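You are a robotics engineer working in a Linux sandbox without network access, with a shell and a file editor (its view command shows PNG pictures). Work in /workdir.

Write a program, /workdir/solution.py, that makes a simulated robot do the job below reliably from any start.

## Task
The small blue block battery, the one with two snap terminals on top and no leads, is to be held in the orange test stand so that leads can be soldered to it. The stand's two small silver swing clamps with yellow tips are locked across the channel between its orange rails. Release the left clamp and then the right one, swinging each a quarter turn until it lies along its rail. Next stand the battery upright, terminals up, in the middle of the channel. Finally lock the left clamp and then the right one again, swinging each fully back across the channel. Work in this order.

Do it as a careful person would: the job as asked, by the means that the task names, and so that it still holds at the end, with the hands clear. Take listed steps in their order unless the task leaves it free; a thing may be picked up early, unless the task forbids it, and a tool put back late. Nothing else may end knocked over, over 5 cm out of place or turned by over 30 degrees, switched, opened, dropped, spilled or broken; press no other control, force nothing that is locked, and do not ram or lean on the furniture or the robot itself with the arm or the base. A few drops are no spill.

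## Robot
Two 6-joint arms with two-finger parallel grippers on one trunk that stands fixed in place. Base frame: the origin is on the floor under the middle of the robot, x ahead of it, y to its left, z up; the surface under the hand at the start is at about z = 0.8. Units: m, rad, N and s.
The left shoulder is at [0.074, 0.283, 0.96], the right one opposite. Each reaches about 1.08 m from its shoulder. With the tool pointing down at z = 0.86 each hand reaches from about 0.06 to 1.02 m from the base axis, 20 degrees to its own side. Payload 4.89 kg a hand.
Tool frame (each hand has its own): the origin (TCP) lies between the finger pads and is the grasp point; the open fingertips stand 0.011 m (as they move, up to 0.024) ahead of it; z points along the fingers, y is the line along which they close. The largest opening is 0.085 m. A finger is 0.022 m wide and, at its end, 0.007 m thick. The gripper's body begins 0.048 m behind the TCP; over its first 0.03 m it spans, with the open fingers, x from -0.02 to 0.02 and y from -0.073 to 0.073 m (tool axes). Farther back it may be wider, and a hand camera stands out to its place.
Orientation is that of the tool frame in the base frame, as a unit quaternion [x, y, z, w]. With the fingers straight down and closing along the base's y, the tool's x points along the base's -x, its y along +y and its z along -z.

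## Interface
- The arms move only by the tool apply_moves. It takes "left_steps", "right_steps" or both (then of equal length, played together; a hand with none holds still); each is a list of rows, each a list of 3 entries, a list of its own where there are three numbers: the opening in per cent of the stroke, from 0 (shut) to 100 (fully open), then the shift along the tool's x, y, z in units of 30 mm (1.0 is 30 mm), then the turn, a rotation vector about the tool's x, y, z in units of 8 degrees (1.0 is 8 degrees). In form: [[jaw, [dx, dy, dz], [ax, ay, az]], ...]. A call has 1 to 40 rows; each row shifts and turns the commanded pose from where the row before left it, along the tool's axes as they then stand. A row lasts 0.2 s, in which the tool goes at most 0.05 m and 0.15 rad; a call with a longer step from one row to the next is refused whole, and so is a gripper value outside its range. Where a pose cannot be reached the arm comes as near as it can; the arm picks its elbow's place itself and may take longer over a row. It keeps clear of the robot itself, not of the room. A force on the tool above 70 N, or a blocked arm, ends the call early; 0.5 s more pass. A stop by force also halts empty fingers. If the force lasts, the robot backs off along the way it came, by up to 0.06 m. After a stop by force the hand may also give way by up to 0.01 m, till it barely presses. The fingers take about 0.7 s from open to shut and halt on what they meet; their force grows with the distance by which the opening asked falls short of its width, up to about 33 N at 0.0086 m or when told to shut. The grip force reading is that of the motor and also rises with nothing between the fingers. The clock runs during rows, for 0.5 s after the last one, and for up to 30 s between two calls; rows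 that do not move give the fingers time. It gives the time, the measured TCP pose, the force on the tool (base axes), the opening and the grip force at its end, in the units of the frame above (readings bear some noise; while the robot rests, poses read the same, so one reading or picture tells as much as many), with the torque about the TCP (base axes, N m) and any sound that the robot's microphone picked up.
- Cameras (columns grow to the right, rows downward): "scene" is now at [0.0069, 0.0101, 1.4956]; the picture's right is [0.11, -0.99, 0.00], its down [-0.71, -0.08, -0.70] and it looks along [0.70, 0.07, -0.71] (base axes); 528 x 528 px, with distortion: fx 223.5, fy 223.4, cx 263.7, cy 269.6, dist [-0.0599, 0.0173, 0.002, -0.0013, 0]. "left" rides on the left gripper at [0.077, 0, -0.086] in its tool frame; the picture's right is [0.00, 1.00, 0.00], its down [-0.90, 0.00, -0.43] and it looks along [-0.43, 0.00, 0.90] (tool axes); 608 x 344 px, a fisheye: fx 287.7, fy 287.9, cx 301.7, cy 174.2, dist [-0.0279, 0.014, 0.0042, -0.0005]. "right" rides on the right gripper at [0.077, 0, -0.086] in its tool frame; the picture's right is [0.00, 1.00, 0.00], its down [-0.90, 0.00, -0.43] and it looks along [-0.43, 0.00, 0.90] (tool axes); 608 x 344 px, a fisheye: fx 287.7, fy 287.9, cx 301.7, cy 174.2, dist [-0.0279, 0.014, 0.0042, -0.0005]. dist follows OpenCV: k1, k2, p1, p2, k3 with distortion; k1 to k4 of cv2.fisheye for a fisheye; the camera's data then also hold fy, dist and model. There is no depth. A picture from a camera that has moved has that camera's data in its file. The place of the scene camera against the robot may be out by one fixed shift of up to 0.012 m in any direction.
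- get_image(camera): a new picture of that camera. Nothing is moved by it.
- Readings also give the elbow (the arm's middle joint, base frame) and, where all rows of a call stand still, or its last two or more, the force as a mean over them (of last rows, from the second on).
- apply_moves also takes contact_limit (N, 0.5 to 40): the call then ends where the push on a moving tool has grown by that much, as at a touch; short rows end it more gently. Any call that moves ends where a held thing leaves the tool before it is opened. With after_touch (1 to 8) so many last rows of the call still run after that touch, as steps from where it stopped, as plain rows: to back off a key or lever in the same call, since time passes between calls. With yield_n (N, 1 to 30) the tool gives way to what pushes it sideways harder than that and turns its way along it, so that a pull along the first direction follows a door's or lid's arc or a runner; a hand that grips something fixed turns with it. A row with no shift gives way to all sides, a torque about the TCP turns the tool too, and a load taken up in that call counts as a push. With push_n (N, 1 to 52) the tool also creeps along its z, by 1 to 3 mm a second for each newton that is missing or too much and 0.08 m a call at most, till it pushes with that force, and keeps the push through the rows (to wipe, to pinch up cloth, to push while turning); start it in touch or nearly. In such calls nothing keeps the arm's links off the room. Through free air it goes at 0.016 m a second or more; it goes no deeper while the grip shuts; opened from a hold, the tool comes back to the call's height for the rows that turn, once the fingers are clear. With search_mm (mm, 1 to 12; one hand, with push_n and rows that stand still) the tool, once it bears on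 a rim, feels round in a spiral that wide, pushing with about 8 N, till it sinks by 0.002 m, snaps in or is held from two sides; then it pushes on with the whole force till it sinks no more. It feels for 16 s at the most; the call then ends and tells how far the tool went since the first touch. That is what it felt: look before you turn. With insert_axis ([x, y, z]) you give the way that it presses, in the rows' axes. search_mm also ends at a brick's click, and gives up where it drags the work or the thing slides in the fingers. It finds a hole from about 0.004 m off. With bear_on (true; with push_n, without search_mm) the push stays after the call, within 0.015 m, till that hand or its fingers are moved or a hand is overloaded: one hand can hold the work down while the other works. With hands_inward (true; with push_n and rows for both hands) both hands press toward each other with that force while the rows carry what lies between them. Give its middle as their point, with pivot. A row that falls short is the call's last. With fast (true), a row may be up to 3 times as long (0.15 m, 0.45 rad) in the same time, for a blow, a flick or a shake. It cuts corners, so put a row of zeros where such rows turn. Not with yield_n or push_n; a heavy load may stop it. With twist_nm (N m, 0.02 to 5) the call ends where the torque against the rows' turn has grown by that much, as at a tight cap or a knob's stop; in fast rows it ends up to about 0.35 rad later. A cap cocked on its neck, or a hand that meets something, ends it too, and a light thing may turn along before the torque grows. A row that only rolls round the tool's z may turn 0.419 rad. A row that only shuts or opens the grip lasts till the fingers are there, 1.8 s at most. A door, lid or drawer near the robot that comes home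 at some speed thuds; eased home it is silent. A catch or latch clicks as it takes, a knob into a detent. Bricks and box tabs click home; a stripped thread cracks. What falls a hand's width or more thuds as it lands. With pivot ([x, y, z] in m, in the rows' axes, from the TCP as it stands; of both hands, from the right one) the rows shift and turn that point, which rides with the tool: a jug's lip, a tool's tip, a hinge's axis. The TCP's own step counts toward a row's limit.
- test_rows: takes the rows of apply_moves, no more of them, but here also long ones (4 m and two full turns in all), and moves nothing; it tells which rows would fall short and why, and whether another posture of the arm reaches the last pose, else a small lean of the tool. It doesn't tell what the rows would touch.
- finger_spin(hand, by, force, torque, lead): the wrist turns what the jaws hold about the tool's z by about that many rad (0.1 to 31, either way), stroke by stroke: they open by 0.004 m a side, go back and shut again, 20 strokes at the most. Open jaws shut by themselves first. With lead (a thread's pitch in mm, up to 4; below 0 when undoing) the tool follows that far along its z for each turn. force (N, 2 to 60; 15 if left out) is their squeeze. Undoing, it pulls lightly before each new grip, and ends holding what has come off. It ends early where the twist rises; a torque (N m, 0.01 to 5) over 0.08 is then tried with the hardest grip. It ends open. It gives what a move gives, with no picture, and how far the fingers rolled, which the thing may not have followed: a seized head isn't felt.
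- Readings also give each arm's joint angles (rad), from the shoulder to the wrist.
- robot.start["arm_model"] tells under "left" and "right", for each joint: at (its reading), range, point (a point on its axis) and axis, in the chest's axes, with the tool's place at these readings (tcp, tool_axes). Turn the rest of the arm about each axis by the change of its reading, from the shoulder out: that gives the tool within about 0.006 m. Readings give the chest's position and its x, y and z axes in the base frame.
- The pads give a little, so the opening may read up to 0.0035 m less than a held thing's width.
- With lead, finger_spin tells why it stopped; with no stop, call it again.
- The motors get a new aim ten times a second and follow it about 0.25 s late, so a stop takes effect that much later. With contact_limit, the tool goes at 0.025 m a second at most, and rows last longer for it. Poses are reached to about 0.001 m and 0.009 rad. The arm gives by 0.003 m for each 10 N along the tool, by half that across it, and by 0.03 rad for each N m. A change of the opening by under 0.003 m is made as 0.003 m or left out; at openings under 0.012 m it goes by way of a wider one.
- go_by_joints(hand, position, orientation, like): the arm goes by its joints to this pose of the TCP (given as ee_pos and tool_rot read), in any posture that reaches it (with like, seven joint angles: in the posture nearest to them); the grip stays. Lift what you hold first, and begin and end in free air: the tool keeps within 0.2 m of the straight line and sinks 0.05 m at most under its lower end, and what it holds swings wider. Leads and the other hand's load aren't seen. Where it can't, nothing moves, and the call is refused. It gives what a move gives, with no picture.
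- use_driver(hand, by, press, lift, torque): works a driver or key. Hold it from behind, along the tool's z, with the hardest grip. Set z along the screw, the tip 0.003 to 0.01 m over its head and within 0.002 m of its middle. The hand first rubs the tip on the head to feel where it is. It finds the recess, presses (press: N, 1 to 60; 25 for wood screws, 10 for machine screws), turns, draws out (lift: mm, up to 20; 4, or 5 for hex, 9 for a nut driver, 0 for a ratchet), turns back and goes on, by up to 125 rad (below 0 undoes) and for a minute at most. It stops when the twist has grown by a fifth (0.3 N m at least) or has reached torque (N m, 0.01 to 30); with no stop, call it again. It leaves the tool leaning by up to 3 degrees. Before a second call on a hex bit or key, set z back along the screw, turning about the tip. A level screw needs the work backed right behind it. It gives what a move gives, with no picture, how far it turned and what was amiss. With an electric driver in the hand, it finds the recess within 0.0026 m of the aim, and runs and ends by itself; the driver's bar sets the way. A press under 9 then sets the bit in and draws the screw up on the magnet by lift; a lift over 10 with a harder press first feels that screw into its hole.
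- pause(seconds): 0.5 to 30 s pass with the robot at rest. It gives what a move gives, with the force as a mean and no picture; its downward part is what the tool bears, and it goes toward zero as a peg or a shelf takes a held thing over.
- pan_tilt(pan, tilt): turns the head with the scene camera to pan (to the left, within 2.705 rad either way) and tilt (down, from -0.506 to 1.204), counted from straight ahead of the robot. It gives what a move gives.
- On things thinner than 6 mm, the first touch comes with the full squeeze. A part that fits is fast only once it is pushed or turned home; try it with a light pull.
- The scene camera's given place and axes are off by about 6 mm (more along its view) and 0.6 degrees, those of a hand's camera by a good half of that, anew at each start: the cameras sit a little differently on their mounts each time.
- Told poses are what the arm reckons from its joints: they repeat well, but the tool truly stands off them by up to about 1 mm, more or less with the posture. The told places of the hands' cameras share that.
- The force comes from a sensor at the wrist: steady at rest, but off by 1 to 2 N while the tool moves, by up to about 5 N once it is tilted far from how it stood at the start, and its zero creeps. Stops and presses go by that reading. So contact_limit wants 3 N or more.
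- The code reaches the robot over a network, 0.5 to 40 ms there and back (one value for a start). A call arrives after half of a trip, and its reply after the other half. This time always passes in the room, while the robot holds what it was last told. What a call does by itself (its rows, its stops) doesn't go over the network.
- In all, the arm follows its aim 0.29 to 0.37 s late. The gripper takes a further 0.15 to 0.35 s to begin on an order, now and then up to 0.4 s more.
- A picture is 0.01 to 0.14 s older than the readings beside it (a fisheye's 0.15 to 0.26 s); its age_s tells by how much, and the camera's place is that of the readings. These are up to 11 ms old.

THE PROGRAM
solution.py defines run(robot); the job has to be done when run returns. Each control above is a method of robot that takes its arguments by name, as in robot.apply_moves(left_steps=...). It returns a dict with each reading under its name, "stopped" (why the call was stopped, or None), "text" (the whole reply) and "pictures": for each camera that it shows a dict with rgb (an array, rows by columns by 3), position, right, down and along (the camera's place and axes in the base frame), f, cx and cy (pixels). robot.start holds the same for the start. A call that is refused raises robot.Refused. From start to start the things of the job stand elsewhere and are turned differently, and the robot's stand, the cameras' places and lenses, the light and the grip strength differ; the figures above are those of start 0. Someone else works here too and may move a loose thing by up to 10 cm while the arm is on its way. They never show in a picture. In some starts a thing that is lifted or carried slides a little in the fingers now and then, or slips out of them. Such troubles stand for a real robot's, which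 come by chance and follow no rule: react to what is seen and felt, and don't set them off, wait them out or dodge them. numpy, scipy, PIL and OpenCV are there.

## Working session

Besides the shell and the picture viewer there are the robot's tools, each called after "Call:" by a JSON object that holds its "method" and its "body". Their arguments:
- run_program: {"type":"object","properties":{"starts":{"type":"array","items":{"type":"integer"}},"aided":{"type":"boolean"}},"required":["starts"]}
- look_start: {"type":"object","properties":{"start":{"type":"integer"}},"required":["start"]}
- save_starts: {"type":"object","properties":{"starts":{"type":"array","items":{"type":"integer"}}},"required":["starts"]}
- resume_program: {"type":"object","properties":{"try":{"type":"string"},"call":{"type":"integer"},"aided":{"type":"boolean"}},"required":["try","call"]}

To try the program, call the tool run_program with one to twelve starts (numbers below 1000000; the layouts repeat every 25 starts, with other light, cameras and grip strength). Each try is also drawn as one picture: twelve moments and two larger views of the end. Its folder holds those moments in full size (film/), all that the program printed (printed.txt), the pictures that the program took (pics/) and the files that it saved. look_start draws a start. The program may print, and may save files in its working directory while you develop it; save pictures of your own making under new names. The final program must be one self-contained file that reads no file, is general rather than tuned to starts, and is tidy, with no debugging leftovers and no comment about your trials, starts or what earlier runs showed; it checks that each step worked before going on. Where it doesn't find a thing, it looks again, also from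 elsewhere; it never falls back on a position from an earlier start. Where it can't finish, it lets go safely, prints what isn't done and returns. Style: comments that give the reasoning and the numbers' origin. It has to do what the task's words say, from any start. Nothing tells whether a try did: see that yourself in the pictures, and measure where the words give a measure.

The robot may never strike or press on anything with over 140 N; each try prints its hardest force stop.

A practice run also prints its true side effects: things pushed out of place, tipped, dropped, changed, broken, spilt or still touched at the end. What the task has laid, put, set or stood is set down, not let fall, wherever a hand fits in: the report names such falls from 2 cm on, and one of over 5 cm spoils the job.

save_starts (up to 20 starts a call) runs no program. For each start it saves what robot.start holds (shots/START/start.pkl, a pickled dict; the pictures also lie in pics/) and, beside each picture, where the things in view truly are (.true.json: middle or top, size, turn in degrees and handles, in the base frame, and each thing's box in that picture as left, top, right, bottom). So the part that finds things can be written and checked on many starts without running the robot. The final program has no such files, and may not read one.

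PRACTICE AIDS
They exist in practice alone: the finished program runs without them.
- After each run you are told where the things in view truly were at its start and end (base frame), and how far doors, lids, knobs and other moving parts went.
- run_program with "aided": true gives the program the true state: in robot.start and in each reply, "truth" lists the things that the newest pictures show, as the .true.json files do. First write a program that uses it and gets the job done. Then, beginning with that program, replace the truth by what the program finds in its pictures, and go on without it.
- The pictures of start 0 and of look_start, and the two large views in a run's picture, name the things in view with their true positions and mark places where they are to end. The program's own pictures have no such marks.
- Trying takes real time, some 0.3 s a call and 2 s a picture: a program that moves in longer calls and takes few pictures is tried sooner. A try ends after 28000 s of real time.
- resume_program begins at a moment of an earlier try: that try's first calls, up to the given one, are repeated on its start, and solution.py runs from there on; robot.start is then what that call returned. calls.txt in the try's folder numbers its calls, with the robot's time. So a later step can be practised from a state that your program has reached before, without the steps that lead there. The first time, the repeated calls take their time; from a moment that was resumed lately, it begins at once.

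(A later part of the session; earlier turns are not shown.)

```bash
cd /workdir/dev; wc main.py; sed -n 1,420p main.py
```

```text
  979  5796 48814 main.py
"""Hold the block battery in the orange test stand.

One hand does the job. It measures the stand with its camera, swings each clamp by pushing the
clamp's fin round with the shut fingertips, and carries the battery by its flat faces. Every step
is checked by sight and touch and is tried again if it did not work. Units: m, rad, N.
"""
import itertools

import cv2
import numpy as np
from scipy.ndimage import map_coordinates
from scipy.optimize import least_squares
from scipy.spatial.transform import Rotation

UP = np.array([0.0, 0.0, 1.0])
BENCH_Z = 0.8

# The stand, measured in close pictures. Its frame lies in the middle of the channel, on the two
# ledges that carry the battery: x across the channel and away from the robot, y to the left.
LEDGE_Z = BENCH_Z + 0.04
GAP, LIP_IN, LIP_OUT = 0.007, 0.018, 0.0238     # x of a rail's inner edge and of its raised lip
LIP_Z, RAIL_FOOT, RAIL_END = 0.0035, -0.03, 0.046
RAILS = [([side * inner, -RAIL_END, low], [side * LIP_OUT, RAIL_END, high])
         for side in (-1, 1) for inner, low, high in ((GAP, RAIL_FOOT, 0), (LIP_IN, 0, LIP_Z))]
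# A clamp is a flat bar with an upright fin. Released, it is a quarter turn anticlockwise of locked.
CLAMP = [([-0.003, -0.003, 0.003], [0.0225, 0.003, 0.0055]),
         ([0.0083, -0.0015, 0.005], [0.0215, 0.0015, 0.0175])]
PIVOT = {"left": np.array([-0.021, 0.0215, 0]), "right": np.array([0.021, -0.0215, 0])}
LOCKED_HEADING = {"left": 0.0, "right": np.pi}
LOCKED, RELEASED = 0.0, np.pi / 2

# The 9 V block as its blue outline shows it: a rounded box, its z toward the terminals.
HALF = np.array([0.013, 0.0086, 0.0225])
ROUNDING = 0.0028
TERMINAL_X = 0.00635

# The gripper, from the robot's data.
STROKE = 0.085
TIP = 0.024                                     # the shut fingertips' lead over the TCP
FINGER_HALF_WIDTH, FINGER_THICKNESS = 0.011, 0.007
CAMERA = np.array([0.077, 0.0, -0.086])

# At this height of the TCP a held battery's foot passes 2 cm over the clamps' fins.
CARRY_Z = 0.93


class Setback(Exception):
    """A step did not go as meant; it may be tried again."""


# ---------------------------------------------------------------------------------- geometry

def turn(axis, angle):
    return Rotation.from_rotvec(np.multiply(axis, angle)).as_matrix()


def yaw(angle):
    return turn(UP, angle)


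def unit(vectors):
    return vectors / np.linalg.norm(vectors, axis=-1, keepdims=True)


def azimuth(vector):
    return np.arctan2(vector[1], vector[0])


def wrap(angle):
    return (angle + np.pi) % (2 * np.pi) - np.pi


def aligned(axes, own, wanted):
    """The axes, turned the shortest way that brings the direction `own` onto `wanted`."""
    normal = np.cross(own, wanted) + 1e-12
    return turn(unit(normal), np.arctan2(np.linalg.norm(normal), own @ wanted)) @ axes


def tool_axes(heading, lean=0.0, roll=0.0):
    """Fingers down and leaning toward the heading; without roll the camera trails behind them."""
    return yaw(heading) @ turn([0, -1, 0], lean) @ yaw(roll) @ np.diag([-1.0, 1.0, -1.0])


class Frame:
    """A place and an orientation (axes as columns) in the base frame."""

    def __init__(self, origin, axes):
        self.origin, self.axes = np.array(origin, float), axes

    @property
    def heading(self):
        return azimuth(self.axes[:, 0])

    def to_base(self, points):
        return self.origin + np.asarray(points) @ self.axes.T

    def to_local(self, points):
        return (np.asarray(points) - self.origin) @ self.axes

    def raised(self, by):
        return Frame(self.origin + by * UP, self.axes)

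    def at_height(self, z):
        return self.raised(z - self.origin[2])

    def carried(self, start, end):
        """Where this frame gets to when it is fixed to a body that moves from start to end."""
        return Frame(end.to_base(start.to_local(self.origin)), end.axes @ start.axes.T @ self.axes)


def cast(frame, boxes, eye, rays):
    """For each ray: how far it runs to the first of the boxes, and whether it meets a top face."""
    eye, rays = frame.to_local(eye), rays @ frame.axes + 1e-12
    depth, top = np.full(len(rays), np.inf), np.zeros(len(rays), bool)
    for corner, opposite in boxes:
        one, other = (corner - eye) / rays, (opposite - eye) / rays
        enter = np.minimum(one, other)
        near = enter.max(1)
        hit = (near < np.maximum(one, other).min(1)) & (near < depth)
        depth[hit], top[hit] = near[hit], enter[hit].argmax(1) == 2
    return depth, top


# ---------------------------------------------------------------------------------- pictures

def sample(image, pixels):
    return map_coordinates(image, [pixels[..., 1], pixels[..., 0]], order=1, mode="nearest")


def square(size):
    return np.ones((int(size) | 1,) * 2, np.uint8)


def patches(mask, bridge, least):
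    """The pixels (column, row) of each patch of the mask; gaps under `bridge` pixels don't part it."""
    _, labels = cv2.connectedComponents(cv2.morphologyEx(mask.astype(np.uint8), cv2.MORPH_CLOSE, square(bridge)))
    labels = labels * mask
    sizes = np.bincount(labels.ravel())
    return [np.argwhere(labels == i)[:, ::-1] for i in range(1, len(sizes)) if sizes[i] >= least]


class View:
    """A picture and its camera. `mount` corrects the camera's told place: a shift and a turn."""

    def __init__(self, picture, mount=(0, 0, 0, 0, 0, 0)):
        self.told = Frame(picture["position"], np.array([picture[k] for k in ("right", "down", "along")]).T)
        self.mount = np.array(mount, float)
        self.focal = picture["f"]
        self.matrix = np.array([[self.focal, 0, picture["cx"]], [0, picture["fy"], picture["cy"]], [0, 0, 1]])
        self.dist = np.array(picture["dist"], float)
        self.fisheye = picture["model"] == "fisheye"

        # Bench and walls are grey and make up the brighter half of a picture: dividing by their
        # colour takes out the camera's exposure and colour cast.
        rgb = picture["rgb"].astype(np.float32)
        some = rgb[::4, ::4].reshape(-1, 3)
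        light = some.mean(1)
        rgb /= np.median(some[(light >= np.median(light[some.max(1) < 250])) & (some.max(1) < 250)], axis=0)
        r, g, b = cv2.split(cv2.GaussianBlur(rgb, (0, 0), 0.7))
        self.orange = r - (g + b) / 2
        # Red over green as a share is much the same in shade, and small on silver, black and yellow.
        self.redness = (r - g) / (r + 0.1)
        # Blue over green stays as it is where the glossy battery mirrors the orange rails.
        self.blue = b - g
        # The hue limits part the rails from red leads and yellow plugs, the battery from teal cases.
        self.is_orange = (r - b > 0.25 * r) & (r - b > 0.08) & (g - b < 0.42 * (r - b)) & (g - b > 0.04 * (r - b))
        self.is_blue = (b - g > 0.1 * b) & (b - g > 0.05) & (b - g > 1.1 * (g - r)) & (b > 0.8 * r)
        self.darkest = np.minimum(np.minimum(r, g), b)

    @property
    def camera(self):
        return Frame(self.told.to_base(self.mount[:3]), self.told.axes @ turn(self.mount[3:], 1))

    def pixels_per_metre(self, point):
        return self.focal / np.linalg.norm(point - self.told.origin)

    def project(self, points):
        local = self.camera.to_local(np.reshape(points, (-1, 1, 3)))
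        project = cv2.fisheye.projectPoints if self.fisheye else cv2.projectPoints
        return project(local, np.zeros(3), np.zeros(3), self.matrix, self.dist)[0][:, 0]

    def rays(self, pixels):
        undistort = cv2.fisheye.undistortPoints if self.fisheye else cv2.undistortPoints
        flat = undistort(np.array(pixels, float).reshape(-1, 1, 2), self.matrix, self.dist)[:, 0]
        return unit(np.c_[flat, np.ones(len(flat))] @ self.camera.axes.T)

    def on_plane(self, pixels, z):
        eye, rays = self.camera.origin, self.rays(pixels)
        return eye + rays * (z - eye[2]) / np.minimum(rays[:, 2:], -1e-3)


# ---------------------------------------------------------------------------------- seeing the stand

def match_stand(view, middle, headings):
    """Slide drawings of the rails over the orange near `middle`: the best correlation and its frame."""
    scale = view.pixels_per_metre(middle)
    step = max(1.0, 0.0012 * scale)
    half, slack = int(0.075 * scale / step), int(0.025 * scale / step)
    centre = view.project(middle)[0]

    def grid(reach):
        return centre + step * np.stack(np.meshgrid(*[np.arange(-reach, reach + 1)] * 2), -1)

    seen = sample(np.maximum(view.orange, 0), grid(half + slack))
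    rays = view.rays(grid(half))
    matches = []
    for heading in headings:
        depth, top = cast(Frame(middle, yaw(heading)), RAILS, view.camera.origin, rays)
        # The rails' sides get about half the light of their tops.
        drawn = (0.5 * np.isfinite(depth) + 0.5 * top).reshape(2 * half + 1, -1).astype(np.float32)
        scores = cv2.matchTemplate(seen, cv2.GaussianBlur(drawn, (0, 0), 0.8), cv2.TM_CCOEFF_NORMED)
        _, score, _, at = cv2.minMaxLoc(scores)
        place = view.on_plane(centre + step * (np.array(at) - slack), middle[2])[0]
        # The rails look alike from both sides; left and right are as the robot faces them.
        flip = np.pi * (np.cos(heading - azimuth(place)) < 0)
        matches.append((score, Frame(place, yaw(heading + flip))))
    return max(matches, key=lambda match: match[0])


def spot_stand(view):
    """The stand's rough frame, or None. The rails correlate to over 0.9, other orange to under 0.8."""
    matches = []
    for pixels in patches(view.is_orange, max(3, 0.02 * view.focal / (view.told.origin[2] - LEDGE_Z)), 20):
        points = view.on_plane(pixels, LEDGE_Z - 0.005)[:, :2]
        middle = np.r_[np.median(points, axis=0), LEDGE_Z]
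        length = max(cv2.minAreaRect(points.astype(np.float32))[1])
        if np.hypot(*middle[:2]) < 1.5 and 0.06 < length < 0.2:
            matches.append(match_stand(view, middle, np.radians(np.arange(0, 180, 6))))
    score, frame = max(matches, key=lambda match: match[0], default=(0, None))
    return frame if score > 0.83 else None


def rail_edges():
    """Points on the upper edges of the rails, clear of the clamps, and the outward direction at each."""
    rows = []
    for side in (-1, 1):
        for y in np.arange(-0.042, 0.043, 0.002):
            if abs(y - side * PIVOT["right"][1]) > 0.007:
                rows += [[side * GAP, y, 0, -side, 0, 0], [side * LIP_OUT, y, LIP_Z, side, 0, 0]]
        for end, x in itertools.product((-1, 1), (0.009, 0.0105, 0.012, 0.0135, 0.015, 0.02, 0.021, 0.022)):
            rows.append([side * x, end * RAIL_END, LIP_Z * (x > LIP_IN), 0, end, 0])
    return np.hsplit(np.array(rows), 2)


def find_edges(view, stand, reach):
    """Where the orange falls off within `reach` pixels of each edge point: points, pixels, normals."""
    points, outward = rail_edges()
    at = view.project(stand.to_base(points))
    along = view.project(stand.to_base(points + 0.001 * np.cross(outward, UP))) - at
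    normal = unit(along[:, ::-1] * [1, -1])
    normal *= np.sign(np.sum(normal * (view.project(stand.to_base(points + 0.001 * outward)) - at), 1))[:, None]
    offsets = np.arange(-reach, reach + 0.01, 0.1)
    fall = 0
    for shift, sense in itertools.product((-0.7, 0, 0.7), (-1, 1)):
        line = (at + shift * along)[:, None] + (offsets - sense)[:, None] * normal[:, None]
        fall = fall + sense * sample(view.orange, line)
    best, height = fall.argmax(1), fall.max(1)
    good = (best > 0) & (best < len(offsets) - 1) & (height > 0.3 * np.percentile(height, 80))
    return points[good], (at + offsets[best, None] * normal)[good], normal[good]


def fit_stand(views, rough):
    """The stand's frame and the hand camera's mount, from the rails' edges in several views.

    The mount is off by some millimetres, too much for the clamps. Its error turns with the hand
    and the stand does not, so views with the hand turned differently tell the two apart.
    """
    spread = np.r_[0.005, [0.004] * 3, [0.007] * 3]     # of the bench's height and the mount, as told

    def adopt(x):
        for view in views:
            view.mount = x[4:]
        return Frame(x[:3], yaw(x[3]))

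    def misses(x):
        stand = adopt(x)
        return np.concatenate([np.sum((view.project(stand.to_base(points)) - pixels) * normal, 1)
                               for view, (points, pixels, normal) in zip(views, edges)])

    headings = rough.heading + np.radians([-3, 0, 3])
    edges = [find_edges(view, match_stand(view, rough.origin, headings)[1], 4) for view in views]
    x = np.r_[rough.origin, rough.heading, views[0].mount]
    for reach in (3, 2, 2):
        x = least_squares(lambda x: np.r_[misses(x), 3 * np.r_[x[2] - LEDGE_Z, x[4:]] / spread], x,
                          loss="soft_l1", f_scale=0.5, x_scale=0.001).x
        edges = [find_edges(view, adopt(x), reach) for view in views]
    left = np.abs(misses(x))
    # A true fit leaves about a quarter of a pixel; at random the median would be one pixel.
    if len(left) < 0.5 * len(views) * len(rail_edges()[0]) or np.median(left) > 0.6:
        raise Setback("the views of the rails don't agree")
    return adopt(x), x[4:]


def clamp_angle(view, stand, side):
    """How far the clamp is turned from locked: the angle at which it best hides the rails behind it."""
    pivot, eye = stand.to_base(PIVOT[side]), view.camera.origin
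    span = np.arange(-0.035, 0.035, 0.0005) * view.pixels_per_metre(pivot)
    pixels = view.project(pivot) + np.stack(np.meshgrid(span, span), -1).reshape(-1, 2)
    rays = view.rays(pixels)
    on_rails = np.isfinite(cast(stand, RAILS, eye, rays)[0]) & (sample(view.blue, pixels) < 0.03)
    redness = sample(view.redness, pixels[on_rails])
    hidden = np.clip(1 - redness / np.median(redness), 0, 1) - 0.5

    def score(angle):
        clamp = Frame(pivot, stand.axes @ yaw(LOCKED_HEADING[side] + angle))
        return hidden[np.isfinite(cast(clamp, CLAMP, eye, rays[on_rails])[0])].sum()

    return max(np.radians(np.arange(0, 91, 2)), key=score)


# ---------------------------------------------------------------------------------- seeing the battery

class Outline:
    """A blue patch, kept as the planes through the camera that touch it all round."""

    def __init__(self, view, pixels, faintest):
        self.eye = view.camera.origin
        self.depth_of_colour = np.percentile(view.blue[pixels[:, 1], pixels[:, 0]], 75)
        own = np.zeros_like(view.blue)
        own[pixels[:, 1], pixels[:, 0]] = 1
        # The border lies where the blue has fallen to half of what it is just inside.
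        excess = view.blue - np.maximum(0.5 * cv2.dilate(view.blue * own, square(7)), faintest * self.depth_of_colour)
        spans = [np.arange(low - 3, high + 3, 0.25) for low, high in zip(pixels.min(0), pixels.max(0))]
        grid = np.stack(np.meshgrid(*spans), -1)
        inside = (sample(excess, grid) > 0) & (sample(cv2.dilate(own, square(5)), grid) > 0.5)
        rays = view.rays(cv2.convexHull(grid[inside].astype(np.float32)))
        self.ray = unit(rays.mean(0))
        angles = np.linspace(0, 2 * np.pi, 48, endpoint=False)
        sides = np.c_[np.cos(angles), np.sin(angles)] @ np.linalg.svd(self.ray[None])[2][1:]
        reach = (rays / (rays @ self.ray)[:, None] @ sides.T).max(0)
        self.normals = unit(sides - reach[:, None] * self.ray)

    def misses(self, battery):
        """By how much a battery in this frame sticks out past each plane."""
        return (self.normals @ (battery.origin - self.eye)
                + np.abs(self.normals @ battery.axes) @ (HALF - ROUNDING) + ROUNDING)

    def at_height(self, z):
        return self.eye + self.ray * (z - self.eye[2]) / min(self.ray[2], -1e-3)

    def distance(self, point):
        return np.linalg.norm(np.cross(point - self.eye, self.ray))


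def blue_outlines(view, scale, faintest=0.0):
    """The patches as deeply blue as the battery (0.13 and more; a servo's dull case has 0.1).

    `scale` is in pixels per metre. An outline leaves out what has less than the share `faintest`
    of its patch's blue.
    """
    # A white stripe of 6 mm runs across the battery's label; its smallest face has 450 square mm.
    found = patches(view.is_blue, 0.008 * scale, max(10, 1e-4 * scale ** 2))
    outlines = [Outline(view, pixels, faintest) for pixels in found if np.ptp(pixels, axis=0).max() < 0.1 * scale]
    return [outline for outline in outlines if outline.depth_of_colour > 0.11]


def outline_at(view, point, faintest=0.0):
    outlines = blue_outlines(view, view.pixels_per_metre(point), faintest)
    outline = min(outlines, key=lambda outline: outline.distance(point), default=None)
    if outline is None or outline.distance(point) > 0.03:
        raise Setback("the battery is not where it was")
    return outline


def half_height(axes):
    return np.abs(axes[2]) @ (HALF - ROUNDING) + ROUNDING


def fit_battery(outlines, frames):
    """The frame that best fits the outlines, and its mean miss.

    `frames` holds pairs of a function that makes a frame from some numbers, and first values for them.
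    """
    fits = []
    for make, first in frames:
        fit = least_squares(lambda x: 1000 * np.concatenate([o.misses(make(x)) for o in outlines]), first,
                            x_scale="jac", max_nfev=25)
        fits.append((make(fit.x), np.sqrt(np.mean(fit.fun ** 2)) / 1000))
    return min(fits, key=lambda fit: fit[1])


def resting_axes():
    """The battery on its foot, on a flat face and on a narrow side, each in four headings."""
    rests = (np.eye(3), turn([1, 0, 0], np.pi / 2), turn([0, 1, 0], np.pi / 2))
    return [yaw(k * np.pi / 4) @ rest for rest in rests for k in range(4)]


def spot_batteries(view):
    """Rough places of the blue things of about the battery's size, the likeliest first."""
    found = []
    for outline in blue_outlines(view, view.focal / (view.told.origin[2] - BENCH_Z)):
        place = outline.at_height(BENCH_Z + HALF[2])
        if np.hypot(*place[:2]) > 1.5:
            continue
        frames = [(lambda x, axes=axes, z=floor + half_height(axes): Frame([*x[:2], z], yaw(x[2]) @ axes),
                   [*outline.at_height(floor + HALF[0])[:2], 0])
                  for floor in (BENCH_Z, LEDGE_Z) for axes in resting_axes()[::2]]
        frame, miss = fit_battery([outline], frames)
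        # 3 mm leave room for a battery that leans on something, a third of a pixel for blur.
        if miss < 0.003 + 0.33 / view.pixels_per_metre(place):
            found.append((miss / outline.depth_of_colour ** 2, frame.origin))
    return [place for _, place in sorted(found, key=lambda item: item[0])]


def locate_battery(outlines):
    """The battery's frame from its outlines in views from different sides; z may point to either end."""
    across = [np.eye(3) - np.outer(outline.ray, outline.ray) for outline in outlines]
    crossing = np.linalg.solve(sum(across), sum(a @ outline.eye for a, outline in zip(across, outlines)))
    frame, miss = fit_battery(outlines, [(lambda x, axes=axes: Frame(x[:3], turn(x[3:], 1) @ axes),
                                          [*crossing, 0.03, 0.03, 0]) for axes in resting_axes()])
    if miss > 0.0015:
        raise Setback("the blue outlines don't fit the battery")
    # The fit is good to a few degrees, so a face that is nearly level is taken to rest flat.
    steepest = max((*frame.axes.T, *-frame.axes.T), key=lambda axis: axis[2])
    if steepest[2] > np.cos(np.radians(8)):
        frame.axes = aligned(frame.axes, steepest, UP)
    return frame


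def terminals_out(battery, views):
```

```bash
cd /workdir/dev; sed -n 420,1100p main.py
```

```text
def terminals_out(battery, views):
    """The battery's frame with z toward the terminals, or None if no view faces an end of it."""
    x, y = (values.ravel() for values in np.meshgrid(np.linspace(-0.01, 0.01, 21), np.linspace(-0.006, 0.006, 13)))
    on_terminal = np.hypot(np.abs(x) - TERMINAL_X, y) < 0.0025
    ends = [battery, Frame(battery.origin, battery.axes * [1, -1, -1])]
    facing, blueness = [], []
    for end in ends:
        face = end.to_base(np.c_[x, y, np.full_like(x, HALF[2] - 0.001)])
        cosines = [unit(view.camera.origin - face.mean(0)) @ end.axes[:, 2] for view in views]
        view = views[np.argmax(cosines)]
        blue = sample(view.blue, view.project(face))
        facing.append(max(cosines) > 0.4)
        blueness.append(blue[on_terminal].mean() / max(np.percentile(blue, 85), 0.01))
    print("ends", facing, np.round(blueness, 2))  # DEV
    # The foot is blue all over; the silver terminals leave less than half of that.
    if all(facing):
        return ends[np.argmin(blueness)]
    if any(facing):
        seen = np.argmax(facing)
        return ends[seen if blueness[seen] < 0.65 else 1 - seen]
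    return None


# ---------------------------------------------------------------------------------- the arms

class Arm:
    """One arm, moved along lists of tool poses."""

    def __init__(self, robot, hand):
        self.robot, self.hand, self.reading = robot, hand, robot.start
        self.opening = STROKE
        self.mount = np.zeros(6)
        model = robot.start["arm_model"][hand]
        chest = Frame(robot.start["chest position"], np.array(robot.start["chest axes"]).T)
        self.real = np.linalg.norm(model["axis"], axis=1) > 0.5     # six of the seven listed joints
        self.rest, self.limits = np.array(model["at"])[self.real], np.array(model["range"])[self.real]
        self.points = chest.to_base(model["point"])[self.real]
        self.directions = unit(np.array(model["axis"])[self.real]) @ chest.axes.T
        self.rest_pose = Frame(chest.to_base(model["tcp"]), chest.axes @ np.array(model["tool_axes"]).T)
        self.shoulder = self.points[0]

    def read(self, name):
        return self.reading[f"{self.hand}_{name}"]

    @property
    def pose(self):
        return Frame(self.read("ee_pos"), Rotation.from_quat(self.read("tool_rot")).as_matrix())

    @property
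    def holds(self):
        # Told to shut, the fingers stop at the battery's 17 or 26 mm, or else meet.
        return self.opening == 0 and self.read("gripper_width") > 0.01

    def forward(self, joints):
        """The tool's pose at these joint angles, with a point on each joint's axis and its direction."""
        link, points, directions = Frame(np.zeros(3), np.eye(3)), [], []
        turns = Rotation.from_rotvec(self.directions * (joints - self.rest)[:, None]).as_matrix()
        for point, direction, rotation in zip(self.points, self.directions, turns):
            points.append(link.to_base(point))
            directions.append(link.axes @ direction)
            link = Frame(link.to_base(point - rotation @ point), link.axes @ rotation)
        pose = Frame(link.to_base(self.rest_pose.origin), link.axes @ self.rest_pose.axes)
        return pose, np.array(points), np.array(directions)

    def posture(self, pose):
        """The joint angles for this pose with the elbow up, or None where it is out of easy reach."""
        # Turning the first and the last joint beforehand keeps the solver in the arm's own posture.
        joints = self.rest.copy()
        swing = azimuth(pose.origin - self.shoulder) - azimuth(self.rest_pose.origin - self.shoulder)
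        joints[0] += self.directions[0, 2] * wrap(swing)
        now, _, directions = self.forward(joints)
        rest = now.axes.T @ pose.axes
        joints[5] += directions[5] @ now.axes[:, 2] * np.arctan2(rest[1, 0] - rest[0, 1], rest[0, 0] + rest[1, 1])
        for _ in range(30):
            now, points, directions = self.forward(joints)
            # Angles are weighed as the arcs that they make at 0.3 m.
            error = np.r_[pose.origin - now.origin, 0.3 * Rotation.from_matrix(pose.axes @ now.axes.T).as_rotvec()]
            if np.linalg.norm(error) < 3e-4:
                joints[5] = wrap(joints[5])
                within = np.all((joints > self.limits[:, 0] + 0.05) & (joints < self.limits[:, 1] - 0.05))
                # An elbow bent by 0.3 rad leaves about 1 cm of reach in hand.
                return joints if within and joints[2] > 0.3 else None
            jacobian = np.r_[np.cross(directions, now.origin - points).T, 0.3 * directions.T]
            change = jacobian.T @ np.linalg.solve(jacobian @ jacobian.T + 1e-4 * np.eye(6), error)
            joints += change * min(1, 0.4 / np.abs(change).max())
            joints[2] = max(joints[2], 0.1)
        return None

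    def route(self, poses):
        """The poses, with more put in on long stretches.

        These follow the joints, so that the hand goes round the shoulder and the wrist turns the
        way that has no stop in it; only the height changes evenly.
        """
        route, last, joints = [], self.pose, np.array(self.read("joint angles"))[self.real]
        for pose in poses:
            target = self.posture(pose)
            if target is not None:
                count = int(np.abs(target - joints).max() / 0.6) + 1
                for share in np.arange(1, count) / count:
                    height = last.origin[2] + share * (pose.origin[2] - last.origin[2])
                    route.append(self.forward(joints + share * (target - joints))[0].at_height(height))
                joints = target
            route.append(pose)
            last = pose
        return route

    def rows(self, poses, step, arc):
        """Rows for the route through these poses, none longer than `step` or turning more than `arc`."""
        rows, last = [], self.pose
        for pose in self.route(poses):
            shift = pose.origin - last.origin
            spin = Rotation.from_matrix(last.axes.T @ pose.axes).as_rotvec()
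            count = int(max(np.linalg.norm(shift) / step, np.linalg.norm(spin) / arc)) + 1
            for i in range(count):
                local = shift / count @ last.axes @ turn(spin, i / count)
                rows.append([100 * self.opening / STROKE, list(local / 0.03), list(np.degrees(spin / count) / 8)])
            last = pose
        return rows

    def can_reach(self, poses):
        """The arm's model sorts out most poses at once; the robot's own test also knows its body."""
        if any(self.posture(pose) is None for pose in poses[::-1]):
            return False
        try:
            return "every row is in reach" in self.robot.test_rows(**{f"{self.hand}_steps": self.rows(poses, 1, 1)})
        except self.robot.Refused:
            return False

    def play(self, rows, **options):
        self.reading = self.robot.apply_moves(**{f"{self.hand}_steps": rows}, **options)
        return self.reading["stopped"]

    def move(self, *poses, step=0.04):
        rows = self.rows(poses, step, 0.13)
        for i in range(0, len(rows), 40):
            stopped = self.play(rows[i:i + 40])
            if stopped:
                raise Setback(stopped)
        if np.linalg.norm(self.pose.origin - poses[-1].origin) > 0.005:
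            raise Setback("the arm fell short")

    def feel(self, *poses, step, force):
        """Move gently and tell whether something was met. Stops lag by 0.3 s, or a row and a half."""
        rows = self.rows(poses, step, 0.13)
        return any(self.play(rows[i:i + 40], contact_limit=force) for i in range(0, len(rows), 40))

    def set_opening(self, opening):
        self.opening = opening
        self.play([[100 * opening / STROKE, [0, 0, 0], [0, 0, 0]]])

    def rise(self, z):
        if self.pose.origin[2] < z:
            self.move(self.pose.at_height(z), step=0.015)

    def picture(self):
        # A picture is up to 0.26 s older than its camera's place, so the hand rests first.
        self.reading = self.robot.pause(seconds=0.5)
        return View(self.robot.get_image(camera=self.hand)["pictures"][self.hand], self.mount)

    def look(self, point, distance, heading=None, roll=0.0, aside=0.0, least_lean=0.0):
        """A view of the point, with the hand as near to upright as the arm's reach allows."""
        if heading is None:
            heading = azimuth(point - self.shoulder)
        # 0.25 rad off the fingers' direction the point shows near the middle, well clear of them.
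        sight = turn([1, 0, 0], aside) @ [-np.sin(0.25), 0, np.cos(0.25)]
        for lean in sorted(np.radians(np.arange(-42, 61, 6)), key=lambda lean: abs(lean - least_lean - 0.01)):
            axes = tool_axes(heading, lean, roll)
            pose = Frame(point - axes @ (distance * sight + CAMERA), axes)
            if pose.origin[2] > 0.9 and self.can_reach([pose]):
                self.move(pose)
                return self.picture()
        raise Setback("the camera can't be brought there")

    def park(self, heading=0.0, lean=0.0):
        """High before the own shoulder, out of the other arm's way and over all on the bench."""
        self.rise(1.0)
        self.move(Frame([0.4, self.shoulder[1], 1.18], tool_axes(heading, lean)))


# ---------------------------------------------------------------------------------- the job

class Job:
    def __init__(self, robot):
        self.robot = robot
        self.arms = [Arm(robot, "left"), Arm(robot, "right")]
        self.arm = self.stand = None
        self.last_seen = None       # where to look for the battery first
        self.first_seen = None      # where it stood on the bench
        self.picked_at = None       # the tool's pose at the last grip

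    def survey(self):
        """Views of the bench, from more and more places."""
        def scene():
            return View(self.robot.get_image(camera="scene")["pictures"]["scene"])

        yield scene()
        for arm in self.arms:
            yield arm.picture()
        for arm in self.arms:
            arm.park()
        for heading in (0, 0.8, -0.8, 1.6, -1.6):
            self.robot.pan_tilt(pan=heading, tilt=0.8)
            for arm in self.arms:
                # No hand turns far inward, toward the other one.
                if heading * np.sign(arm.shoulder[1]) > -1:
                    arm.park(heading, 0.2)
                    yield arm.picture()
            yield scene()

    # ------------------------------------------------------------------ the stand and its clamps

    def find_stand(self):
        first_views = [View(picture) for picture in self.robot.start["pictures"].values()]
        self.last_seen = next((place for view in first_views for place in spot_batteries(view)), None)
        for view in itertools.chain(first_views, self.survey()):
            rough = spot_stand(view)
            if rough is None:
                continue
            self.arm, other = sorted(self.arms, key=lambda arm: np.linalg.norm(arm.shoulder - rough.origin))
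            other.park()
            views = [self.arm.look(rough.origin, 0.27, rough.heading)]
            rough = spot_stand(views[0])
            if rough is None:
                continue
            views += [self.arm.look(rough.origin, 0.18, rough.heading, least_lean=0.45),
                      self.arm.look(rough.origin, 0.18, rough.heading, roll=-1.0),
                      self.arm.look(rough.origin, 0.17, rough.heading, roll=np.pi / 2)]
            self.stand, self.arm.mount = fit_stand(views, rough)
            print("stand", self.arm.hand, np.round(self.stand.origin, 4), np.round(np.degrees(self.stand.heading), 1))  # DEV
            return
        raise Setback("the stand is not in sight")

    def swing(self, side, target, attempt):
        """Push the clamp's fin round with the shut fingertips till the clamp meets its stop."""
        arm, stand = self.arm, self.stand
        begin = stand.axes @ yaw(LOCKED_HEADING[side] + LOCKED + RELEASED - target)[:, 0]
        end = stand.axes @ yaw(LOCKED_HEADING[side] + target)[:, 0]
        # The tips go between the bar's top (5.5 mm) and the fin's (17.5 mm); the fingers' stepped
        # backs can catch on the fin's top edge, so each new attempt is made at another height.
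        low = (0.0075, 0.0065, 0.0095)[attempt % 3]

        def pose(a, b, z, lean):
            """Tips at a and b from the pivot, along the clamp's first and last direction.

            Rolled, the hand turns its slim side to the battery. A leaning hand is moved on so that it
            crosses the fin's middle where an upright one would, and its lowest edge is at z.
            """
            axes = tool_axes(stand.heading, lean, np.pi / 2)
            tips = stand.to_base(PIVOT[side] + [0.009 * np.tan(lean), 0, z + FINGER_THICKNESS * np.sin(lean)])
            return Frame(tips + a * begin + b * end - TIP * axes[:, 2], axes)

        # The tips (14 x 22 mm) start behind the fin and circle the pivot at 24 mm, clear of its cap.
        arc = [(0.019, -0.021), (0.019, -0.0145)]
        arc += [(0.024 * np.cos(angle), 0.024 * np.sin(angle)) for angle in np.radians([-20, 0, 20, 35])]
        arc += [(0.020, 0.019)]
        # Leaning just a little would put the step of a finger's back right on the fin's top edge.
        for lean in np.radians([0, *range(24, 46, 3)]):
            above, clear = pose(*arc[0], 0.07, lean), pose(0.021, 0.019, 0.07, lean)
            sweep = [pose(a, b, low, lean) for a, b in arc]
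            home = pose(0.005, 0.019, low, lean)
            if arm.can_reach([above, *sweep, home, clear]):
                break
        else:
            raise Setback("the clamp is out of reach")

        arm.set_opening(0)
        arm.move(above, pose(*arc[0], 0.03, lean), step=0.025)
        if arm.feel(sweep[0], step=0.003, force=5):
            raise Setback("something lies where the fingertips have to go")
        # A clamp takes about 15 N to leave its rest and next to nothing after that.
        if arm.feel(*sweep[1:], step=0.003, force=40):
            raise Setback("the clamp is blocked")
        met = arm.feel(home, step=0.0005, force=6)
        short = (arm.pose.origin - pose(0, 0, low, lean).origin) @ begin
        arm.move(pose(0.021, 0.019, low, lean), clear, step=0.01)

        # The angle shows best, to about 4 degrees, when the camera looks along the clamp.
        view = arm.look(stand.to_base(PIVOT[side]), 0.2, stand.heading, roll=target)
        angle = clamp_angle(view, stand, side)
        print("swing", side, round(np.degrees(lean)), met, round(short * 1000, 1), round(np.degrees(angle)))  # DEV
        # At the stop the tips' middle is half their width and half a fin, 12.5 mm at most, from the pivot.
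        if not met or short > 0.0145 or abs(angle - target) > np.radians(7):
            raise Setback(f"the clamp stands {np.degrees(abs(angle - target)):.0f} degrees from its stop")

    # ------------------------------------------------------------------ the battery

    def inspect(self, place):
        """The frame of the battery at or near this place."""
        arm = self.arm
        # The first view is wide enough for a battery that has been moved or has tumbled.
        views = [arm.look(place, 0.3)]
        place = min(spot_batteries(views[0]), key=lambda other: np.linalg.norm(other - place), default=None)
        if place is None:
            raise Setback("the battery is not there")
        views += [arm.look(place, 0.22, aside=aside) for aside in (0.35, -0.35)]
        battery = locate_battery([outline_at(view, place) for view in views])
        if abs(battery.axes[2, 2]) < 0.7:
            # It lies: look at both its ends.
            outward = azimuth(place - arm.shoulder)
            heading = outward + wrap(2 * (azimuth(battery.axes[:, 2]) + np.pi / 2 - outward)) / 2
            views += [arm.look(battery.origin, 0.25, heading, aside=aside) for aside in (-0.6, 0.6)]
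            battery = locate_battery([outline_at(view, battery.origin) for view in views])
        battery = terminals_out(battery, views)
        if battery is None:
            raise Setback("the battery's ends can't be seen")
        print("battery", np.round(battery.origin, 4), np.round(np.degrees(battery.heading), 1), np.round(battery.axes[:, 2], 2))  # DEV
        return battery

    def find_battery(self):
        hints = [] if self.last_seen is None else [self.last_seen]
        for place in itertools.chain(hints, (place for view in self.survey() for place in spot_batteries(view))):
            # A battery that is moved between two views spoils them, so each place gets a second look.
            for _ in range(2):
                try:
                    battery = self.inspect(place)
                except Setback as setback:
                    print(f"Looking for the battery: {setback}.")
                    continue
                self.last_seen = battery.origin
                if self.first_seen is None:
                    self.first_seen = battery.origin
                return battery
        raise Setback("the battery is not in sight")

    def is_seated(self, battery):
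        """Upright on both ledges (these leave it 5 mm each way) and square to the rails."""
        offset = self.stand.to_local(battery.origin) - HALF[2] * UP
        square = abs(np.cos(battery.heading - self.stand.heading)) > np.cos(np.radians(10))
        return battery.axes[2, 2] > 0.99 and square and np.abs(offset).max() < 0.004

    def free_spot(self):
        """The barest place in easy reach, on the bench between the battery's first place and the stand."""
        onward = yaw(azimuth(self.stand.origin - self.first_seen))
        strip = Frame([*self.first_seen[:2], BENCH_Z], onward)
        view = self.arm.look(strip.to_base([0.1, 0, 0]), 0.38)
        x, y = np.meshgrid(np.arange(-0.1, 0.4, 0.002), np.arange(-0.25, 0.25, 0.002))
        points = strip.to_base(np.stack([x, y, 0 * x], -1))
        pixels = view.project(points).reshape(*x.shape, 2)
        shown = np.all((pixels > 0) & (pixels < view.blue.shape[::-1]), axis=-1)
        # Shadows on the bench keep over half its light; things on it are darker in some colour.
        bare = (shown & (sample(view.darkest, pixels) > 0.55)) | (np.linalg.norm(points - self.last_seen, axis=-1) < 0.04)
        room = 0.002 * cv2.distanceTransform(bare.astype(np.uint8), cv2.DIST_L2, 5)
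        reach = np.linalg.norm((points - self.arm.shoulder)[..., :2], axis=-1)
        # 10 cm are room enough for a leaning hand; it turns most freely 0.55 m from the shoulder.
        merit = np.minimum(room, 0.1) - 0.2 * np.abs(reach - 0.55)
        merit[(x < 0) | (np.abs(y) > 0.15)] = -np.inf
        best = np.unravel_index(merit.argmax(), merit.shape)
        print("spot", np.round(points[best], 3), room[best], reach[best])  # DEV
        if room[best] < 0.04:
            raise Setback("there is no room on the bench")
        return points[best]

    def plan(self, battery, goals, leans, closing=(1, 0)):
        """The first grip, closing along one of these axes of the battery, that gets it to one of the goals.

        Gives the tool's pose at the grip and at the goal, the battery as it will sit in the jaws and its
        width between them; or None.
        """
        for goal, lean, axis, sense in itertools.product(goals, np.radians(leans), closing, (1, -1)):
            line = sense * battery.axes[:, axis]
            if abs(line[2]) > 0.75:
                continue
            # Shutting, the jaws turn a battery that leans sideways square to themselves.
            held = Frame(battery.origin, aligned(battery.axes, line, unit(line * [1, 1, 0])))
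            axes = tool_axes(azimuth(line) - np.pi / 2, lean)
            # The tips reach to the battery's middle: set upright, it has them above the clamps' fins.
            # On a lying one they go down till their lower corner is 3 mm over what it lies on.
            tips = battery.origin + 0.002 * UP
            if abs(battery.axes[2, 2]) < 0.7:
                tips[2] += 0.001 + FINGER_HALF_WIDTH * abs(np.sin(lean)) - half_height(battery.axes)
            grip = Frame(tips - TIP * axes[:, 2], axes)
            place = grip.carried(held, goal)
            # There the jaws have to be level again, and the camera must not dip toward the bench.
            level = abs(place.axes[2, 1]) < 0.05 and place.axes[2, 2] < -0.55 and (place.axes @ CAMERA)[2] > 0
            way = [grip.at_height(CARRY_Z), grip, grip.at_height(CARRY_Z), place.at_height(CARRY_Z), place]
            if level and self.arm.can_reach(way):
                print("plan", round(np.degrees(lean)), axis, sense, np.round(goal.origin, 3))  # DEV
                return grip, place, held, 2 * HALF[axis]
        return None

    def plan_on_bench(self, battery):
        """A move to a free place that makes the next grip easier: upright if that can be done."""
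        spot = self.free_spot()
        outward = azimuth(spot - self.arm.shoulder)

        def resting(axes):
            return Frame(spot + half_height(axes) * UP, axes)

        upright = [resting(yaw(outward + k * np.pi / 6)) for k in sorted(range(-5, 7), key=lambda k: k % 3)]
        lying = [resting(yaw(outward) @ turn([0, 1, 0], np.pi / 2) @ yaw(k * np.pi / 2)) for k in range(4)]
        leans = sorted(range(-55, 46, 5), key=abs)
        # Standing it up takes a quarter turn of the hand, from leaning one way to leaning the other.
        # So low a hand needs room: a battery that lies anywhere but on the free place is taken there first.
        on_spot = np.linalg.norm(battery.origin - spot) < 0.06 and battery.origin[2] < BENCH_Z + HALF[0] + 0.004
        plan = self.plan(battery, upright, leans) if battery.axes[2, 2] > 0.7 or on_spot else None
        plan = plan or self.plan(battery, lying, leans)
        if plan is None:
            raise Setback("the battery is out of reach")
        return plan

    def check_unmoved(self, battery):
        misses = outline_at(self.arm.picture(), battery.origin).misses(battery)
        print("unmoved", np.round(1000 * np.array([misses.min(), misses.max()]), 1))  # DEV
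        # A finger may hide a part of the battery, but no blue may show outside its place.
        if misses.min() < -0.004:
            raise Setback("the battery has been moved")

    def pick(self, battery, grip, width):
        arm = self.arm
        arm.set_opening(width + 0.022)
        arm.move(grip.at_height(CARRY_Z), grip.raised(0.045))
        self.check_unmoved(battery)
        if arm.feel(grip, step=0.004, force=5):
            # Stopped by what lies beside the battery: 6 mm of it between the pads will do.
            tips = arm.pose.to_base([0, 0, TIP])
            if tips[2] > battery.origin[2] + half_height(battery.axes) - 0.008:
                raise Setback("the fingers can't get round the battery")
            arm.move(arm.pose.raised(0.002))
        self.check_unmoved(battery)
        self.picked_at = arm.pose
        arm.set_opening(0)
        print("width", arm.read("gripper_width"))  # DEV
        if abs(arm.read("gripper_width") - width) > 0.005:
            raise Setback("the grip on the battery is not right")

    def carry(self, place):
        arm = self.arm
        try:
            arm.rise(CARRY_Z)
            arm.move(place.at_height(CARRY_Z), step=0.025)
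            # 2 cm over the goal leave room for a battery that has slid down in the fingers.
            arm.move(place.raised(0.02), step=0.01)
        finally:
            self.last_seen = np.r_[arm.pose.origin[:2], BENCH_Z + HALF[2]]
        if not arm.holds:
            raise Setback("the battery has slipped out")

    def touch_down(self, place):
        met = self.arm.feel(place.raised(-0.012), step=0.0006, force=4)
        print("touch", met, np.round(1000 * (self.arm.pose.origin - place.origin), 1))  # DEV
        if not self.arm.holds:
            raise Setback("the battery has slipped out")
        if not met:
            raise Setback("the battery has met nothing to stand on")

    def centre_on_stand(self, place):
        """Set the held battery down, see how it stands, and shift it till it is in the middle.

        One view tells that only now, when the foot's height is known; it may have moved in the fingers.
        """
        arm, stand = self.arm, self.stand
        seat = Frame(stand.to_base(HALF[2] * UP), stand.axes)

        def standing(x):
            axes = stand.axes @ turn([0, 1, 0], x[2])
            return Frame(stand.to_base([x[0], x[1], half_height(axes)]), axes)

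        for _ in range(4):
            self.touch_down(place)
            # The pads mirror the battery with about a third of its blue.
            outline = outline_at(arm.picture(), seat.origin, faintest=0.5)
            battery, miss = fit_battery([outline], [(standing, [0, 0, 0.02])])
            offset = stand.to_local(battery.origin)[:2]
            print("centre", np.round(1000 * offset, 1), np.round(np.degrees(np.arccos(battery.axes[2, 2])), 1), round(1000 * miss, 2))  # DEV
            if miss > 0.001:
                # A clear outline fits to 0.3 mm. Without one, a touch at the expected height has to do.
                if np.linalg.norm(arm.pose.origin - place.origin) < 0.004:
                    return
                break
            if np.abs(offset).max() < 0.002 and battery.axes[2, 2] > np.cos(np.radians(4)):
                return
            place = arm.pose.carried(battery, seat)
            arm.move(arm.pose.raised(0.008), place.raised(0.008), step=0.004)
        raise Setback("the battery doesn't come to stand in the middle")

    def let_go(self):
        self.arm.set_opening(self.arm.read("gripper_width") + 0.016)
        self.arm.rise(CARRY_Z + 0.015)

    def place_battery(self):
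        # Lying among other things, it takes three moves: to a free place, upright, onto the stand.
        for _ in range(5):
            battery = self.find_battery()
            if self.is_seated(battery):
                return
            seats = [Frame(self.stand.to_base(HALF[2] * UP), self.stand.axes @ yaw(angle)) for angle in (0, np.pi)]
            direct = None
            if battery.axes[2, 2] > 0.9:
                plans = (self.plan(battery, seats, [lean], closing=[1]) for lean in range(0, 40, 3))
                direct = next(filter(None, plans), None)
            grip, place, held, width = direct or self.plan_on_bench(battery)
            self.pick(battery, grip, width)
            place = self.arm.pose.carried(grip, place)
            self.carry(place)
            if direct:
                self.centre_on_stand(place)
            else:
                self.touch_down(place)
            self.let_go()
        raise Setback("the battery doesn't stay in its place")

    # ------------------------------------------------------------------ the whole

    def back_off(self):
        """After a setback: set down what is held, back where it came from, and lift the hand clear."""
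        arm = self.arm
        if arm is None:
            return
        if arm.holds:
            try:
                self.carry(self.picked_at)
            except Setback as setback:
                print(f"Taking the battery back: {setback}.")
            if arm.holds:
                arm.feel(arm.pose.at_height(BENCH_Z + TIP), step=0.001, force=4)
                self.let_go()
        arm.rise(CARRY_Z + 0.015)

    def attempt(self, name, step, times):
        for attempt in range(times):
            try:
                if attempt:
                    self.back_off()
                step(attempt)
                print(f"Done: {name}.")
                return True
            except (Setback, self.robot.Refused) as setback:
                print(f"Setback ({name}): {setback}.")
        return False

    def check_battery(self):
        if not self.is_seated(self.find_battery()):
            raise Setback("it has left its place")

    def work(self):
        """Do the steps in their order; gives the names of those that are not done."""
        steps = [("find the stand", lambda _: self.find_stand(), 3),
                 ("release the left clamp", lambda n: self.swing("left", RELEASED, n), 4),
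                 ("release the right clamp", lambda n: self.swing("right", RELEASED, n), 4),
                 ("stand the battery in the channel", lambda _: self.place_battery(), 8),
                 ("lock the left clamp", lambda n: self.swing("left", LOCKED, n), 4),
                 ("lock the right clamp", lambda n: self.swing("right", LOCKED, n), 4),
                 ("see that the battery still stands", lambda _: self.check_battery(), 2)]
        return [name for name, _, _ in itertools.dropwhile(lambda step: self.attempt(*step), steps)]

    def withdraw(self):
        try:
            self.back_off()
            if self.arm is not None:
                self.arm.park()
        except (Setback, self.robot.Refused) as setback:
            print(f"The hand could not be drawn back: {setback}.")


def run(robot):
    job = Job(robot)
    undone = job.work()
    job.withdraw()
    print(f"Not done: {'; '.join(undone)}." if undone else "The battery stands in the stand, both clamps locked.")
```

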